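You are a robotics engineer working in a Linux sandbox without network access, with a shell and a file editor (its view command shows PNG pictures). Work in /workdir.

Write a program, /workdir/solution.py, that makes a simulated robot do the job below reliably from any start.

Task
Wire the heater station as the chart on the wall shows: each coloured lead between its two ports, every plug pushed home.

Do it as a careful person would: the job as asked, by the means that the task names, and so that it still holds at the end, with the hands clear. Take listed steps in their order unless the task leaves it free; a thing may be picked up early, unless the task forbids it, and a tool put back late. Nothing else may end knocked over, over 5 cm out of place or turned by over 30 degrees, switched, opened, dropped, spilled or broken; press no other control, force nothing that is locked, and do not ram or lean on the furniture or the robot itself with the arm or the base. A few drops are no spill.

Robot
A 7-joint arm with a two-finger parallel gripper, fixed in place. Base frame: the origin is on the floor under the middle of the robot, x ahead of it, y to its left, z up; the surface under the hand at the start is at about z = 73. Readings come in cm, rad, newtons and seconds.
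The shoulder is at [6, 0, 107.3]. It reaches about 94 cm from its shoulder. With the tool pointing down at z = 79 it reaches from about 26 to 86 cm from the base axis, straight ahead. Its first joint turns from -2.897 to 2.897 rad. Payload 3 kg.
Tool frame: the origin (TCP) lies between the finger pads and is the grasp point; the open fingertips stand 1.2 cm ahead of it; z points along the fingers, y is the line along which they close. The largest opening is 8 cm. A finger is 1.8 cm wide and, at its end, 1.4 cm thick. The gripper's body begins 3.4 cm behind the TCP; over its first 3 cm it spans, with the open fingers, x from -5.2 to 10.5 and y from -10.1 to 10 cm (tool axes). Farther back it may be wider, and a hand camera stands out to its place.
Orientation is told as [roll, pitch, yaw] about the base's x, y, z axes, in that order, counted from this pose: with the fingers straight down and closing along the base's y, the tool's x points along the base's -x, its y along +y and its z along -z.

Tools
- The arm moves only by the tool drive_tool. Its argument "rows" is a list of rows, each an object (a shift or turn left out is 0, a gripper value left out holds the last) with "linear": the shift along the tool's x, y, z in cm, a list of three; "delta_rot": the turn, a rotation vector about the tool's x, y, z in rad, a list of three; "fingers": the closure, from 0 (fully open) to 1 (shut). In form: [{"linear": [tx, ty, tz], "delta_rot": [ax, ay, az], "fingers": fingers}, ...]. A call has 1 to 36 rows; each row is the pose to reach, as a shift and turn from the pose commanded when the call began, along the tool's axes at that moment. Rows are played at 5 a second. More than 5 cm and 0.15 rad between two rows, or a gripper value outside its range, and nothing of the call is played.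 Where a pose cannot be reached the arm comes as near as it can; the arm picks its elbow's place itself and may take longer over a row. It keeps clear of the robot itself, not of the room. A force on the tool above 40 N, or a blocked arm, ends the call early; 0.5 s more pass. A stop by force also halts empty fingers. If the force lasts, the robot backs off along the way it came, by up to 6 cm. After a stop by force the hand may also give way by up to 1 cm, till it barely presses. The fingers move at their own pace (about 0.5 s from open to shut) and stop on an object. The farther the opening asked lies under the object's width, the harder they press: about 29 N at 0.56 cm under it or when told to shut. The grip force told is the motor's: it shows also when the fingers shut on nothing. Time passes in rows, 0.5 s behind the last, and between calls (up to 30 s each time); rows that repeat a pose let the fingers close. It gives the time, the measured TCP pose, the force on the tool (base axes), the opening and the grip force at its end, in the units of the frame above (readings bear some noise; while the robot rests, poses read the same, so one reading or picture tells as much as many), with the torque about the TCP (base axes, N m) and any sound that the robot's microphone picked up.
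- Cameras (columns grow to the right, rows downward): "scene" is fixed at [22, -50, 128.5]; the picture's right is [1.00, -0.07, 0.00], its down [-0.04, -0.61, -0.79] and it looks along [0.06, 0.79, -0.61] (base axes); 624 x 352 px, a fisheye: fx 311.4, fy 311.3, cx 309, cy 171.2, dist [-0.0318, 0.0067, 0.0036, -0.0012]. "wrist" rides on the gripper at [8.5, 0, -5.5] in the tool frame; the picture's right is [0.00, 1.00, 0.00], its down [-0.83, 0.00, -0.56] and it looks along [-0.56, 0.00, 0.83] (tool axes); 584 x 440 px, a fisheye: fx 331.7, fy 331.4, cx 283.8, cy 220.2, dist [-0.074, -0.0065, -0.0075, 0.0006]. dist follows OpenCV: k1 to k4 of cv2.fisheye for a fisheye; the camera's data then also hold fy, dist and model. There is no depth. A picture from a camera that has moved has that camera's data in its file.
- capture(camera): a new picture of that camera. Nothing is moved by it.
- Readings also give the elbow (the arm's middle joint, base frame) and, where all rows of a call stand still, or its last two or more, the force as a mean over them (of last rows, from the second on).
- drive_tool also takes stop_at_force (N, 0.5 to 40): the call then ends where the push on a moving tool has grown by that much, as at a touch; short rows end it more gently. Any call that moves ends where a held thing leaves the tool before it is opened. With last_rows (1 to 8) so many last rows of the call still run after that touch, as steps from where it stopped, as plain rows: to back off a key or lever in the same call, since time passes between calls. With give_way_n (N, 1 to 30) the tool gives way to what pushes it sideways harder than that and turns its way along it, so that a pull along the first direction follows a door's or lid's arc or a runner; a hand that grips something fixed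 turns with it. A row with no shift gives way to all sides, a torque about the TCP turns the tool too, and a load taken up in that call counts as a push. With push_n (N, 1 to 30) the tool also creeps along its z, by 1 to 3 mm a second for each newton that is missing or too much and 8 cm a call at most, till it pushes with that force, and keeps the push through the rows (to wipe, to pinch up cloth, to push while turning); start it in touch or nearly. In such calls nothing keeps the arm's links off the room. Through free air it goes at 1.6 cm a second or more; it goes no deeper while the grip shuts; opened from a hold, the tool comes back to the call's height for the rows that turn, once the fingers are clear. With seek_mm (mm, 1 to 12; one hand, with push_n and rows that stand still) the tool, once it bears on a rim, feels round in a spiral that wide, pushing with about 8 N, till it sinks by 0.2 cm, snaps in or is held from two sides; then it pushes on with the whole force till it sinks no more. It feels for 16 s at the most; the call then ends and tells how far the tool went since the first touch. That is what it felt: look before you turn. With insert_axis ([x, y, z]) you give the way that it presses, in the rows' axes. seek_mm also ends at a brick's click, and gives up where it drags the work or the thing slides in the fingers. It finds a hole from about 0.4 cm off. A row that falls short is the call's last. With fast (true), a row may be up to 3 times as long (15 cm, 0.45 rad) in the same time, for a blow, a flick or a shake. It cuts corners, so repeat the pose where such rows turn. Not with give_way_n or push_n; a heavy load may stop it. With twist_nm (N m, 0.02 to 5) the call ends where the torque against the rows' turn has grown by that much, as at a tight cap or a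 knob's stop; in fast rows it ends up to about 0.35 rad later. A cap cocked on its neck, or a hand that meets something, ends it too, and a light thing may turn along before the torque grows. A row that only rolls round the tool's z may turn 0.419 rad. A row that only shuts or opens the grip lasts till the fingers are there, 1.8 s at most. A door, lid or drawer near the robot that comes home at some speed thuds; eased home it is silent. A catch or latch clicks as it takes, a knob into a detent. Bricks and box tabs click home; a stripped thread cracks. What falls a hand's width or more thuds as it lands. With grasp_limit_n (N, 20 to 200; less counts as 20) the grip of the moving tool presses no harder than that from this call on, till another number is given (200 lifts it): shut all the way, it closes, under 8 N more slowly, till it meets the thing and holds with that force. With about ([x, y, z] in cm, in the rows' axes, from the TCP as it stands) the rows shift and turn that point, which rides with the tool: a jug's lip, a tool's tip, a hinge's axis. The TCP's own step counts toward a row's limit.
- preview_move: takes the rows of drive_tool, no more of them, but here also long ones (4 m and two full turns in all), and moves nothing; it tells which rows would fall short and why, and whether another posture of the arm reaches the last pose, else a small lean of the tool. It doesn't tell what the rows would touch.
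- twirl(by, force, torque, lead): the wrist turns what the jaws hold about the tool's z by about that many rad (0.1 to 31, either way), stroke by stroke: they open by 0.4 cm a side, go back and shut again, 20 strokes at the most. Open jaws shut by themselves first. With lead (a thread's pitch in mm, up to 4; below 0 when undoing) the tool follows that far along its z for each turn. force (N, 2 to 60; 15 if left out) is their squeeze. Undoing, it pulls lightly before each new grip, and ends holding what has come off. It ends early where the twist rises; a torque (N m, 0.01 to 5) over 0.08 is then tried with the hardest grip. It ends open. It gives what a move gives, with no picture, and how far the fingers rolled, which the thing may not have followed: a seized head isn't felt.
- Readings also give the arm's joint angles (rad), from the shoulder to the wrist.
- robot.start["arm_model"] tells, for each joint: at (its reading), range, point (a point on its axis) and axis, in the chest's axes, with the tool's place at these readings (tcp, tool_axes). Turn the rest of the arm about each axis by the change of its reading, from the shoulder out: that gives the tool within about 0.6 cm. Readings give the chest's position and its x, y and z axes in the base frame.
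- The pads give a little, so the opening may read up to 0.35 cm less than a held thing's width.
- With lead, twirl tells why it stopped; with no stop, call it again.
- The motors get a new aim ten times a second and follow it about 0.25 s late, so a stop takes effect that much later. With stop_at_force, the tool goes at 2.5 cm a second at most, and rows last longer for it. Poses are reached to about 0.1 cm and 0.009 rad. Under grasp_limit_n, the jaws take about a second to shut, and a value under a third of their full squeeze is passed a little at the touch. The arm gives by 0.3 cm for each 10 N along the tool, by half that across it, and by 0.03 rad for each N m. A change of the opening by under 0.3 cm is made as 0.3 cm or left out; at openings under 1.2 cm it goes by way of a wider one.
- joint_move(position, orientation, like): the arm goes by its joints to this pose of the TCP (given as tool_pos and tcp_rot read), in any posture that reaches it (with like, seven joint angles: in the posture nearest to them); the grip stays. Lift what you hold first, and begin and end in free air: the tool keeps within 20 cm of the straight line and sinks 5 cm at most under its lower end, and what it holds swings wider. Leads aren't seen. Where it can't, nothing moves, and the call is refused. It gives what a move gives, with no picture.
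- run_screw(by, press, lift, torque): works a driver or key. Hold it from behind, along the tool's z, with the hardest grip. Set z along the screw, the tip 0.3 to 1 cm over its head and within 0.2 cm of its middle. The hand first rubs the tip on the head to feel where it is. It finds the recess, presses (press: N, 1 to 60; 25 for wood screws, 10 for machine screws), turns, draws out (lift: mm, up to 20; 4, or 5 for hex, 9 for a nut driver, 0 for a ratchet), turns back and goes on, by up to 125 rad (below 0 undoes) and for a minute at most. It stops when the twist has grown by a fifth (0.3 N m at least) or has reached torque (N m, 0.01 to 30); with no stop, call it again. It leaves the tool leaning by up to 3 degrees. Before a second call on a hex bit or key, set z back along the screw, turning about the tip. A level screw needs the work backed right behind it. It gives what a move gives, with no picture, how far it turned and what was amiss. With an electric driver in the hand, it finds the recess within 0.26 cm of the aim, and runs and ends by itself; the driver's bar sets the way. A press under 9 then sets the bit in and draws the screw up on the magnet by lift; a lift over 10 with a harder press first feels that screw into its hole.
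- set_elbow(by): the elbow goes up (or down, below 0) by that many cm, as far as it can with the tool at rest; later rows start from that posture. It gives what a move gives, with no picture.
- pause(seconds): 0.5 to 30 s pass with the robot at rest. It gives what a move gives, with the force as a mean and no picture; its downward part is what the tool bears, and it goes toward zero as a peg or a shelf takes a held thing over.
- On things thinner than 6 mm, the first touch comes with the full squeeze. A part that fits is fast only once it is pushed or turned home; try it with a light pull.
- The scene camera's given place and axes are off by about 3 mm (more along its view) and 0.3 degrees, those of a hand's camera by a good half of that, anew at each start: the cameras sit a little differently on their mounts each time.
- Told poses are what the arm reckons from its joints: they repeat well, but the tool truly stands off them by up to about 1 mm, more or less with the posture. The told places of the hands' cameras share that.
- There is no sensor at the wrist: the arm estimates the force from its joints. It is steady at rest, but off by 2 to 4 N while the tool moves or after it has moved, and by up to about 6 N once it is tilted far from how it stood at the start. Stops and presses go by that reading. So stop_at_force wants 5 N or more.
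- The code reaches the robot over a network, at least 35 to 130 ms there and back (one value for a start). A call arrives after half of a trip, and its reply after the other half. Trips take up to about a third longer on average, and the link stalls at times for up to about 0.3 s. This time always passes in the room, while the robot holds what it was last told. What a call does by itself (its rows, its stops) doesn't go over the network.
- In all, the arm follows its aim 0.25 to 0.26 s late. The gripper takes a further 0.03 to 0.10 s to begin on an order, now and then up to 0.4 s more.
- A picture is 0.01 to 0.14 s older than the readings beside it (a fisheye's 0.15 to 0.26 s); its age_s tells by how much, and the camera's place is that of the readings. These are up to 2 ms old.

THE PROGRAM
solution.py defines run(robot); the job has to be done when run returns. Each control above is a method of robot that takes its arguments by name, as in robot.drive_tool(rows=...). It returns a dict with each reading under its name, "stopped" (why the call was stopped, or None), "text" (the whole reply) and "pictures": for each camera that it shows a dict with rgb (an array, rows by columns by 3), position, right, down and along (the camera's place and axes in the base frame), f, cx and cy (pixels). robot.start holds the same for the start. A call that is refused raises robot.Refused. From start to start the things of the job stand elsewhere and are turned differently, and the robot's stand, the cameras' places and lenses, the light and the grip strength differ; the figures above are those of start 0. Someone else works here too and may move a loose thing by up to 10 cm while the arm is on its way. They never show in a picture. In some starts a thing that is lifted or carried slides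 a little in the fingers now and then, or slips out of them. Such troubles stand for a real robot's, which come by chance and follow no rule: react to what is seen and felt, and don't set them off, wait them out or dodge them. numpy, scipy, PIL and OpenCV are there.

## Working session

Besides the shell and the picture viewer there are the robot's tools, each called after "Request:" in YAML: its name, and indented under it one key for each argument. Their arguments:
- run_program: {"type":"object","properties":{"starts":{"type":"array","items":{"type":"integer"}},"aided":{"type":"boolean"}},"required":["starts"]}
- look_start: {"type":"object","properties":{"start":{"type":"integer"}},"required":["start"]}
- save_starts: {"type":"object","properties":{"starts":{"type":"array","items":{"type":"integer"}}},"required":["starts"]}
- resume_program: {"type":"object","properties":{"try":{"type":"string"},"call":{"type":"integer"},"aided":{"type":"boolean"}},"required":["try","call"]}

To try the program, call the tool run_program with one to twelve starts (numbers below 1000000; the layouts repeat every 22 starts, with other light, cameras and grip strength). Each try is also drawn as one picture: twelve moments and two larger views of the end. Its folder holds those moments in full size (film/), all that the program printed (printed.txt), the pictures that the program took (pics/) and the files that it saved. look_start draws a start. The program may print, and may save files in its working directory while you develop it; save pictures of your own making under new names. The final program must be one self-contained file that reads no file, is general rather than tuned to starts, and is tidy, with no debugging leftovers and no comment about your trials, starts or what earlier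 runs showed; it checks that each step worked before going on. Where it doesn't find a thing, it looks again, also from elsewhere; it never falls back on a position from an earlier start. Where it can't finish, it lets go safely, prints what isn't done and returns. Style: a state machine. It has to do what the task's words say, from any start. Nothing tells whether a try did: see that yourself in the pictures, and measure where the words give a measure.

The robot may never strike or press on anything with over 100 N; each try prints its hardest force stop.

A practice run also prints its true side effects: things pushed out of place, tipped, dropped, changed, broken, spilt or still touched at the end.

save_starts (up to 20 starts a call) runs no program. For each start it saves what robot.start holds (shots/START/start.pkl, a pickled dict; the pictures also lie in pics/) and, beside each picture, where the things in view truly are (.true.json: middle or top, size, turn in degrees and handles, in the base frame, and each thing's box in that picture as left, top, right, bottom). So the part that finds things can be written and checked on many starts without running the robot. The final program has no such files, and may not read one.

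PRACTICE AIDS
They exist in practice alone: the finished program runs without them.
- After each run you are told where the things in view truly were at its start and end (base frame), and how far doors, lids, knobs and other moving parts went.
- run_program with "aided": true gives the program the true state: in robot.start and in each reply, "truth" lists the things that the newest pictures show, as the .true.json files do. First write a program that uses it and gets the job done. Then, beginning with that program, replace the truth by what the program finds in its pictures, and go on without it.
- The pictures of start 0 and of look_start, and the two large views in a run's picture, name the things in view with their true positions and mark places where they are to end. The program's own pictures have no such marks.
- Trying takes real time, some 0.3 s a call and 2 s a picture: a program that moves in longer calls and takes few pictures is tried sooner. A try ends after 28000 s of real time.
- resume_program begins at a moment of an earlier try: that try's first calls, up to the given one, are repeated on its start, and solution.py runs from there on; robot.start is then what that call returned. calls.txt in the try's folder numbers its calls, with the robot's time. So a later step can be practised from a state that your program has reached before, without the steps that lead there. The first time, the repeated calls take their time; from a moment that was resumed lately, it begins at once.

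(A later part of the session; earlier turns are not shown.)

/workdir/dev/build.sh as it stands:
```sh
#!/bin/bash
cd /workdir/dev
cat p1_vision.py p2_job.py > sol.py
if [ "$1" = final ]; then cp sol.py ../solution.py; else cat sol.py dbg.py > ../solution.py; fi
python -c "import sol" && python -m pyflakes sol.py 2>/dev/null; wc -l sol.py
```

```bash
cd /workdir/dev; python summ.py 030; head -90 /workdir/runs/030_start2418/dbg.txt | cut -c1-330
```

```text
== 030_start2418
12 blue plug 40,-23 h-102 c0.0 >8 p10/32 F20*
80 blue plug 56,-6 h28 c0.0 >5 p20/20 F21*
138 white plug 48,16 h90 c0.0 >9 p21/22 F14*
195 white plug 55,12 h100 c0.0 >4 p20/20 F19* gap@241 1.00/0.89 gap@245 0.99/0.81 gap@249 0.96/0.88 gap@253 0.99/0.89 gap@257 1.00/0.80 gap@261 1.02/0.88 F20* gap@287 0.93/0.86 gap@291 0.90/0.77 gap@295 0.94/0.83 gap@299 0.94/0.88 gap@303 0.93/0.80 gap@307 0.93/0.83 F29 NOSNAP gap@333 0.62/0.86 gap@337 0.61/0.78 gap@341 0.65/0.86 F15* gap@377 0.49/0.88 gap@379 0.48/0.83 gap@381 0.54/0.86 gap@383 0.50/0.88 gap@385 0.51/0.83 gap@387 0.52/0.84 F21* !428 All leads are wired as the chart shows. END 2106s
[1 1478s]     pause stopped: None heard: None [40.76, 13.95, 86.96] [-0.7, -0.3, -0.4] 7.99 [0.572, -0.086, -0.206, 2.812, 0.834, 0.414, -1.977]
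[11 1492s]    look_over_bench blue:(39 -23 h-102 s1.6),(40 -5 h48 s1.4) white:(48 17 h90 s1.6),(46 -38 h-93 s1.6)
[12 1492s] SURVEY -> GRASP blue plug fwd=True [ 39.56 -22.76  74.58] h -102 cost 0.0 o 2.8 port 8 cpu 0.9
[19 1507s]     set_elbow stopped: None heard: None [39.59, -22.79, 78.04] [-0.6, -0.4, -0.6] 2.82 [0.175, 0.403, -0.747, 2.662, -0.85, 0.086, 2.07]
[20 1508s]     pause stopped: None heard: None [39.59, -22.79, 78.04] [-0.5, -0.5, -0.6] 2.82 [0.175, 0.403, -0.747, 2.662, -0.85, 0.086, 2.07]
[21 1508s]    fit_lying_plug blue [ 39.55 -22.92  74.2 ] h -100 p -17.5 share 0.47 from [ 39.49 -23.48  73.8 ] -100
[28 1518s]    sink_to 0.06 [ 39.69 -22.26  74.89] j [0.075, 0.501, -0.595, 2.674, -0.426, -0.044, 1.717]
[29 1520s] GRASP -> CARRY w 1.46 fz 0 0 1 -1 1 0 cpu 0.5
[29 1520s]    landing [50.32  9.24] 134
[33 1546s]     joint_move stopped: None heard: None [56.47, 2.72, 122.31] [-0.2, -1.1, 0.4] 1.46 [0.138, -0.312, 0.009, 2.091, -0.307, 1.161, 1.04]
[36 1556s]     set_elbow stopped: None heard: None [70.69, -21.24, 83.03] [1.0, -0.5, -1.0] 1.46 [-0.602, 0.665, 0.274, 1.936, -0.126, 0.234, -0.298]
[37 1557s]     pause stopped: None heard: None [70.68, -21.27, 83.04] [1.1, -0.5, -1.0] 1.46 [-0.604, 0.665, 0.274, 1.936, -0.126, 0.234, -0.298]
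[37 1557s] CARRY -> AIM  cpu 0.0
[39 1560s]    fit_held_plug blue centre [-0.79  0.    1.41] exp [-0.49 -0.    0.77] pitch 9.7 exp 32.0 share 1.00
[41 1563s] AIM -> PUSH  cpu 0.1
[56 1584s]     drive_tool stopped: None heard: snap [77.54, -21.15, 78.25] [-8.4, 2.4, 0.9] 1.46 [-0.429, 0.935, 0.162, 1.47, -0.124, 0.571, -0.25]
[59 1588s] PUSH -> RELEASE 3.48:0 3.15:-1 2.90:-1 2.63:-1 2.32:1 1.98:-2 1.73:0 1.52:4 1.18:3 0.93:6 0.79:9 0.66:14 0.30:6 -0.06:7 -0.37:6* -0.38:14* -0.42:20* -0.42:12* lat [5.47 3.32] cpu 0.0
[61 1592s] RELEASE -> CHECK_PORT  cpu 0.0
[63 1594s]     set_elbow stopped: None heard: None [76.17, -21.24, 86.11] [0.0, 0.0, 0.2] 2.75 [-0.511, 0.716, 0.229, 1.717, -0.068, 0.394, -0.3]
[64 1595s]     pause stopped: None heard: None [76.17, -21.24, 86.11] [-0.1, -0.1, 0.0] 2.75 [-0.511, 0.716, 0.229, 1.717, -0.068, 0.394, -0.3]
[65 1595s]    fit_seated_plug blue gap -0.03 share 0.84
[65 1595s] CHECK_PORT -> SURVEY  cpu 0.1
[67 1597s]     set_elbow stopped: None heard: None [76.16, -21.23, 86.96] [-0.4, -0.8, -0.4] 2.75 [-0.513, 0.7, 0.232, 1.721, -0.066, 0.407, -0.3]
[68 1598s]     pause stopped: None heard: None [76.16, -21.24, 86.96] [-0.3, -0.8, -0.3] 2.75 [-0.513, 0.7, 0.232, 1.721, -0.066, 0.407, -0.3]
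[77 1612s]     set_elbow stopped: None heard: None [51.66, 37.2, 105.04] [-0.6, -0.4, -0.7] 7.99 [0.417, 0.209, 0.26, 1.84, 0.035, 1.208, 0.661]
[78 1613s]     pause stopped: None heard: None [51.7, 37.12, 105.05] [-0.7, 0.8, -1.5] 7.99 [0.415, 0.209, 0.26, 1.84, 0.035, 1.21, 0.661]
[79 1613s]    look_over_bench blue:(57 -5 h28 s1.6) white:(48 17 h88 s1.6),(46 -38 h-93 s1.6)
[80 1613s] SURVEY -> GRASP blue plug fwd=True [55.89 -5.69 74.58] h 28 cost 0.0 o 2.8 port 5 cpu 0.9
[87 1626s]    fit_lying_plug blue [56.42 -5.35 73.76] h 29 p -1.0 share 0.62 from [56.55 -5.42 73.8 ] 25
[94 1636s]    sink_to -0.01 [55.77 -5.69 74.57] j [0.04, 0.564, -0.049, 2.274, 1.566, 0.19, -2.035]
[95 1638s] GRASP -> CARRY w 1.5 fz 0 3 2 1 2 2 cpu 0.3
[97 1649s]     set_elbow stopped: None heard: None [70.77, 1.14, 82.98] [0.5, -1.0, 0.7] 1.5 [0.15, 0.578, -0.11, 2.07, 0.227, 0.157, -0.15]
[98 1650s]     pause stopped: None heard: None [70.76, 1.17, 82.96] [0.6, -0.9, 0.8] 1.5 [0.154, 0.578, -0.112, 2.07, 0.229, 0.157, -0.152]
[98 1650s] CARRY -> AIM  cpu 0.0
[100 1653s]    fit_held_plug blue centre [-0.65  0.    1.1 ] exp [-0.43 -0.    1.  ] pitch 19.9 exp 20.5 share 1.00
[102 1655s] AIM -> PUSH  cpu 0.1
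[119 1679s]     drive_tool stopped: None heard: snap [77.46, 1.18, 77.87] [-13.1, 1.8, 2.0] 1.5 [0.122, 0.834, -0.094, 1.751, 0.22, 0.216, -0.14]
[121 1682s] PUSH -> RELEASE 3.54:0* 3.24:-1 2.87:-1 2.60:-0 2.28:-1 1.98:0 1.78:2 1.61:6 1.27:3 1.05:7 0.96:15 0.87:19 0.79:21 0.48:18 0.25:14 -0.01:14 -0.25:12* -0.26:19* -0.26:13* lat [2.99 4.69] cpu 0.0
[123 1686s] RELEASE -> CHECK_PORT  cpu 0.0
[125 1687s]    fit_seated_plug blue gap 0.03 share 0.86
[125 1687s] CHECK_PORT -> SURVEY  cpu 0.1
[135 1702s]     set_elbow stopped: None heard: None [51.82, -35.5, 105.08] [-0.3, 0.0, -3.0] 7.96 [0.021, 0.225, -0.705, 1.874, 0.063, 1.203, -0.707]
[136 1703s]     pause stopped: None heard: None [51.82, -35.5, 105.07] [-0.4, 0.1, -3.0] 7.96 [0.021, 0.225, -0.705, 1.874, 0.063, 1.203, -0.707]
[137 1703s]    look_over_bench white:(48 17 h90 s1.6),(46 -38 h-93 s1.6)
[138 1703s] SURVEY -> GRASP white plug fwd=True [48.07 16.49 74.58] h 90 cost 0.0 o 2.8 port 9 cpu 1.0
[140 1709s]     joint_move stopped: None heard: None [47.84, 16.41, 99.76] [2.0, 0.1, 0.4] 7.96 [0.056, -0.227, 0.234, 2.548, 0.539, 0.796, -1.669]
[146 1719s]     set_elbow stopped: None heard: None [48.19, 16.96, 78.12] [-1.7, 0.7, -0.3] 2.82 [0.052, 0.389, 0.337, 2.496, 0.979, 0.243, -2.128]
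[147 1720s]     pause stopped: None heard: None [48.19, 16.96, 78.12] [-1.7, 0.7, -0.3] 2.82 [0.052, 0.389, 0.337, 2.496, 0.979, 0.243, -2.128]
[148 1720s]    fit_lying_plug white [48.27 17.2  73.74] h 89 p -3.1 share 0.61 from [48.24 17.64 73.7 ] 88
[155 1730s]    sink_to -0.03 [48.26 16.52 74.55] j [0.044, 0.508, 0.351, 2.454, 0.981, 0.154, -2.178]
[156 1732s] GRASP -> CARRY w 1.26 fz 0 -2 0 -1 -1 -1 cpu 0.4
[156 1732s]    landing [48.72 17.42] 122
[160 1764s]     joint_move stopped: None heard: None [53.44, 9.76, 132.11] [0.1, -1.0, 0.8] 1.26 [-0.216, -0.293, 0.457, 1.765, -0.204, 1.531, 1.243]
[163 1778s]     set_elbow stopped: None heard: None [70.73, -32.17, 83.03] [-0.1, -0.7, 0.4] 1.26 [-0.571, 0.744, 0.115, 1.726, 0.251, 0.379, -0.716]
[164 1779s]     pause stopped: None heard: None [70.72, -32.17, 83.0] [-0.1, -0.9, 0.3] 1.26 [-0.572, 0.745, 0.117, 1.726, 0.251, 0.379, -0.716]
[164 1779s] CARRY -> AIM  cpu 0.1
[166 1782s]    fit_held_plug white centre [-0.62  0.    1.08] exp [-0.39  0.    0.98] pitch 21.0 exp 21.5 share 1.00
[168 1784s] AIM -> PUSH  cpu 0.1
[176 1796s]     drive_tool stopped: None heard: snap [77.42, -32.1, 77.9] [-8.4, 2.2, 1.4] 1.26 [-0.497, 1.014, 0.086, 1.375, 0.218, 0.435, -0.648]
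[178 1798s] PUSH -> RELEASE 1.55:0* 1.27:-0 0.94:0 0.70:2 0.47:5 0.32:10 0.19:13 -0.20:8* -0.21:14* -0.21:11* lat [3.72 2.37] cpu 0.0
[180 1802s] RELEASE -> CHECK_PORT  cpu 0.0
[182 1803s]    fit_seated_plug white gap 0.01 share 0.88
[182 1803s] CHECK_PORT -> SURVEY  cpu 0.1
[192 1817s]     set_elbow stopped: None heard: None [51.75, 37.13, 104.99] [0.0, -0.8, 0.9] 7.99 [0.183, 0.23, 0.511, 1.841, -0.026, 1.206, 0.703]
[193 1818s]     pause stopped: None heard: None [51.75, 37.13, 104.99] [0.0, -0.9, 0.8] 7.99 [0.183, 0.23, 0.511, 1.841, -0.026, 1.206, 0.703]
[194 1818s]    look_over_bench white:(55 13 h100 s1.6)
[195 1818s] SURVEY -> GRASP white plug fwd=True [54.69 12.45 74.58] h 100 cost 0.0 o 2.8 port 4 cpu 0.9
[198 1826s]     set_elbow stopped: None heard: None [54.73, 12.34, 86.58] [-0.7, 0.4, 1.3] 7.99 [-0.093, 0.244, 0.278, 2.372, 0.518, 0.593, -2.004]
[199 1827s]     pause stopped: None heard: None [54.72, 12.34, 86.57] [-0.7, 0.4, 1.3] 7.99 [-0.093, 0.244, 0.278, 2.372, 0.518, 0.593, -2.004]
[204 1836s]     set_elbow stopped: None heard: None [54.79, 12.58, 78.05] [-0.7, 0.2, 0.1] 2.82 [-0.096, 0.476, 0.298, 2.327, 0.552, 0.414, -2.084]
[205 1837s]     pause stopped: None heard: None [54.79, 12.58, 78.05] [-0.8, 0.4, 0.2] 2.82 [-0.096, 0.476, 0.298, 2.327, 0.552, 0.414, -2.084]
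[206 1837s]    fit_lying_plug white [54.72 13.22 73.69] h 99 p -0.6 share 0.70 from [54.62 13.32 73.7 ] 100
[213 1847s]    sink_to -0.01 [54.82 12.55 74.57] j [-0.105, 0.578, 0.309, 2.293, 0.557, 0.347, -2.115]
[214 1848s] GRASP -> CARRY w 1.26 fz 0 2 -1 1 -1 1 cpu 0.5
[216 1860s]     set_elbow stopped: None heard: None [70.74, 6.23, 82.91] [-1.4, -0.4, 1.7] 1.26 [0.375, 0.602, -0.239, 2.051, 0.394, 0.175, -0.18]
[217 1861s]     pause stopped: None heard: None [70.73, 6.25, 82.92] [-1.4, -0.4, 1.7] 1.26 [0.377, 0.602, -0.239, 2.051, 0.396, 0.175, -0.182]
[217 1861s] CARRY -> AIM  cpu 0.0
[219 1864s]    fit_held_plug white centre [-0.53  0.    1.12] exp [-0.33 -0.    1.06] pitch 19.7 exp 20.3 share 1.00
[221 1866s] AIM -> PUSH  cpu 0.1
[228 1876s]     drive_tool stopped: None heard: snap [77.34, 6.37, 78.0] [-9.2, 0.4, 3.1] 1.26 [0.3, 0.848, -0.197, 1.735, 0.386, 0.243, -0.169]
[231 1880s] PUSH -> RELEASE 1.47:0* 1.21:-1 0.92:-1 0.66:3 0.54:6 0.36:11 -0.01:11* -0.15:12* -0.16:19* -0.15:12* lat [0.9  4.81] cpu 0.0
[233 1884s] RELEASE -> CHECK_PORT  cpu 0.0
[235 1886s]     set_elbow stopped: None heard: None [76.2, 6.32, 85.98] [1.1, -1.7, 1.4] 2.75 [0.365, 0.654, -0.271, 1.85, 0.339, 0.323, -0.124]
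[236 1887s]     pause stopped: None heard: None [76.2, 6.32, 85.98] [1.0, -1.6, 1.3] 2.75 [0.365, 0.654, -0.271, 1.85, 0.339, 0.323, -0.124]
[237 1887s]    fit_seated_plug white gap 0.01 share 0.81
[237 1887s] CHECK_PORT -> SURVEY  cpu 0.2
[237 1887s] SURVEY -> INSPECT  cpu 0.0
[239 1891s]     set_elbow stopped: None heard: None [76.29, 33.8, 85.99] [-0.7, -0.9, 0.8] 2.75 [0.688, 0.866, -0.278, 1.452, 0.068, 0.541, 0.489]
[240 1892s]     pause stopped: None heard: None [76.27, 33.83, 85.98] [-0.9, -0.8, 1.0] 2.75 [0.688, 0.866, -0.278, 1.452, 0.068, 0.541, 0.489]
[241 1892s]    fit_seated_plug red gap 1.00 share 0.89
```

```bash
cd /workdir/dev; sed -n '90,400p' /workdir/runs/030_start2418/dbg.txt | grep -v -e set_elbow -e pause | cut -c1-330; sed -n '1040,1400p' /workdir/runs/025_start2418/calls.txt | awk '{printf "%s:%s ", $1,substr($4,1,4)} END{print ""}'; cat t20.py
```

```text
[241 1892s]    fit_seated_plug red gap 1.00 share 0.89
[245 1896s]    fit_seated_plug red gap 0.99 share 0.81
[249 1900s]    fit_seated_plug red gap 0.96 share 0.88
[249 1900s] INSPECT -> CHECK_PORT  cpu 0.4
[253 1903s]    fit_seated_plug red gap 0.99 share 0.89
[257 1907s]    fit_seated_plug red gap 1.00 share 0.80
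[261 1910s]    fit_seated_plug red gap 1.02 share 0.88
[265 1918s] CHECK_PORT -> PUSH  cpu 0.4
[270 1925s]     drive_tool stopped: None heard: snap [77.5, 33.91, 77.81] [-10.5, -1.4, 2.1] 1.5 [0.642, 1.063, -0.244, 1.312, 0.072, 0.476, 0.503]
[273 1929s] PUSH -> RELEASE 0.92:0 0.92:9 0.58:8 0.29:8 0.02:9* -0.11:12* -0.11:20* -0.11:17* lat [-3.36  4.52] cpu 0.0
[275 1932s] RELEASE -> CHECK_PORT  cpu 0.0
[279 1936s]    fit_seated_plug red gap -0.02 share 0.89
[279 1936s] CHECK_PORT -> SURVEY  cpu 0.1
[279 1936s] SURVEY -> INSPECT  cpu 0.0
[283 1940s]    fit_seated_plug red gap -0.02 share 0.86
[287 1943s]    fit_seated_plug yellow gap 0.93 share 0.86
[291 1947s]    fit_seated_plug yellow gap 0.90 share 0.77
[295 1950s]    fit_seated_plug yellow gap 0.94 share 0.83
[295 1950s] INSPECT -> CHECK_PORT  cpu 0.4
[299 1954s]    fit_seated_plug yellow gap 0.94 share 0.88
[303 1958s]    fit_seated_plug yellow gap 0.93 share 0.80
[307 1961s]    fit_seated_plug yellow gap 0.93 share 0.83
[311 1968s] CHECK_PORT -> PUSH  cpu 0.3
[327 1991s] PUSH -> RELEASE 0.94:0 0.79:5 0.75:14 0.74:17 0.65:23 0.64:24 0.56:27 0.54:27 0.44:28 0.36:29 0.28:28 0.16:28 0.06:29 -0.05:29 -0.06:29 -0.06:20 lat [-4.32  4.77] cpu 0.0
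[329 1994s] RELEASE -> CHECK_PORT  cpu 0.0
[333 1998s]    fit_seated_plug yellow gap 0.62 share 0.86
[337 2001s]    fit_seated_plug yellow gap 0.61 share 0.78
[341 2005s]    fit_seated_plug yellow gap 0.65 share 0.86
[345 2012s] CHECK_PORT -> PUSH  cpu 0.3
[349 2018s]     drive_tool stopped: None heard: snap [77.39, 27.85, 77.8] [-8.8, 0.5, 2.8] 1.19 [0.555, 0.977, -0.206, 1.475, 0.051, 0.386, 0.419]
[351 2020s] PUSH -> RELEASE 0.64:0 0.60:9 0.49:13 0.13:10* 0.04:15* 0.04:12* lat [-0.12  3.4 ] cpu 0.0
[353 2024s] RELEASE -> CHECK_PORT  cpu 0.0
[357 2027s]    fit_seated_plug yellow gap 0.06 share 0.86
[357 2027s] CHECK_PORT -> SURVEY  cpu 0.1
[357 2027s] SURVEY -> INSPECT  cpu 0.0
[361 2031s]    fit_seated_plug red gap -0.02 share 0.89
[365 2035s]    fit_seated_plug yellow gap 0.04 share 0.88
[367 2037s]    fit_seated_plug yellow gap -0.00 share 0.88
[369 2039s]    fit_seated_plug red gap 0.00 share 0.84
[371 2041s]    fit_seated_plug white gap 0.01 share 0.88
[373 2042s]    fit_seated_plug blue gap -0.00 share 0.81
[375 2044s]    fit_seated_plug green gap -0.03 share 0.88
[377 2046s]    fit_seated_plug green gap 0.49 share 0.88
[379 2048s]    fit_seated_plug green gap 0.48 share 0.83
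[381 2050s]    fit_seated_plug green gap 0.54 share 0.86
[381 2050s] INSPECT -> CHECK_PORT  cpu 1.1
[383 2051s]    fit_seated_plug green gap 0.50 share 0.88
[385 2053s]    fit_seated_plug green gap 0.51 share 0.83
[387 2055s]    fit_seated_plug green gap 0.52 share 0.84
[391 2062s] CHECK_PORT -> PUSH  cpu 0.3
[395 2067s]     drive_tool stopped: None heard: snap [77.44, -15.14, 77.93] [-10.0, 0.2, 2.1] 1.19 [-0.241, 0.866, 0.04, 1.672, 0.162, 0.272, -0.37]
[397 2070s] PUSH -> RELEASE 0.55:0 0.55:10 0.46:14 0.06:10* 0.05:21* 0.05:10* lat [1.52 1.92] cpu 0.0
[399 2074s] RELEASE -> CHECK_PORT  cpu 0.0
[401 2075s]    fit_seated_plug green gap -0.01 share 0.88
[401 2075s] CHECK_PORT -> SURVEY  cpu 0.1
[401 2075s] SURVEY -> INSPECT  cpu 0.0
[405 2081s]    fit_seated_plug red gap -0.01 share 0.89
[409 2085s]    fit_seated_plug yellow gap 0.04 share 0.88
[411 2087s]    fit_seated_plug yellow gap 0.02 share 0.88
[413 2089s]    fit_seated_plug red gap 0.03 share 0.83
[415 2091s]    fit_seated_plug white gap 0.02 share 0.88
[417 2093s]    fit_seated_plug blue gap 0.02 share 0.84
[419 2094s]    fit_seated_plug green gap -0.04 share 0.86
[421 2096s]    fit_seated_plug green gap 0.01 share 0.86
[423 2098s]    fit_seated_plug blue gap 0.02 share 0.88
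[425 2100s]    fit_seated_plug white gap -0.03 share 0.88
[425 2100s] INSPECT -> FINISH  cpu 1.1
[428 2106s] PRINT All leads are wired as the chart shows.
[428 2106s] FINISH -> DONE  cpu 0.0
1040:prev 1041:driv 1042:driv 1043:capt 1044:driv 1045:driv 1046:driv 1047:capt 1048:driv 1049:driv 1050:driv 1051:driv 1052:driv 1053:driv 1054:driv 1055:driv 1056:driv 1057:set_ 1058:paus 1059:driv 1060:capt 1061:driv 1062:driv 1063:driv 1064:driv 1065:driv 1066:driv 1067:driv 1068:driv 1069:driv 1070:driv 1071:driv 1072:driv 1073:driv 1074:driv 1075:set_ 1076:paus 1077:capt 1078:driv 1079:set_ 1080:paus 1081:capt 1082:driv 1083:capt 1084:driv 1085:capt 1086:driv 1087:capt 1088:driv 1089:capt 1090:driv 1091:capt 1092:driv 1093:capt 1094:driv 1095:capt 1096:driv 1097:capt 1098:driv 1099:capt 1100:driv 1101:driv 1102:driv 
import sys,glob,json,numpy as np,cv2
sys.path.insert(0,'/workdir/dev')
from PIL import Image
import sol
def last_views(run,n=10):
    fs=sorted(glob.glob(f'/workdir/runs/{run}/pics/*_wrist.png'),key=lambda p:int(p.split('/')[-1].split('_')[0]))
    return fs[-n:]
rows=[]
for run,idx in [a.split(':') for a in sys.argv[1:]]:
    fs=last_views(run)
    tiles=[]
    for i in map(int,idx.split(',')):
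        im=np.array(Image.open(fs[i]).convert('RGB'))
        t=cv2.resize(im[90:290,192:392],None,fx=2,fy=2,interpolation=cv2.INTER_CUBIC)
        cv2.putText(t,f'{run[9:]} port {i+1}',(5,20),0,0.6,(255,255,0),2)
        tiles.append(t)
    rows+=tiles
while len(rows)%3: rows.append(np.zeros_like(rows[0]))
Image.fromarray(np.vstack([np.hstack(rows[k:k+3]) for k in range(0,len(rows),3)])).save('a.png')
```

```bash
cd /workdir/dev; ./build.sh
```

```text
1690 sol.py
```

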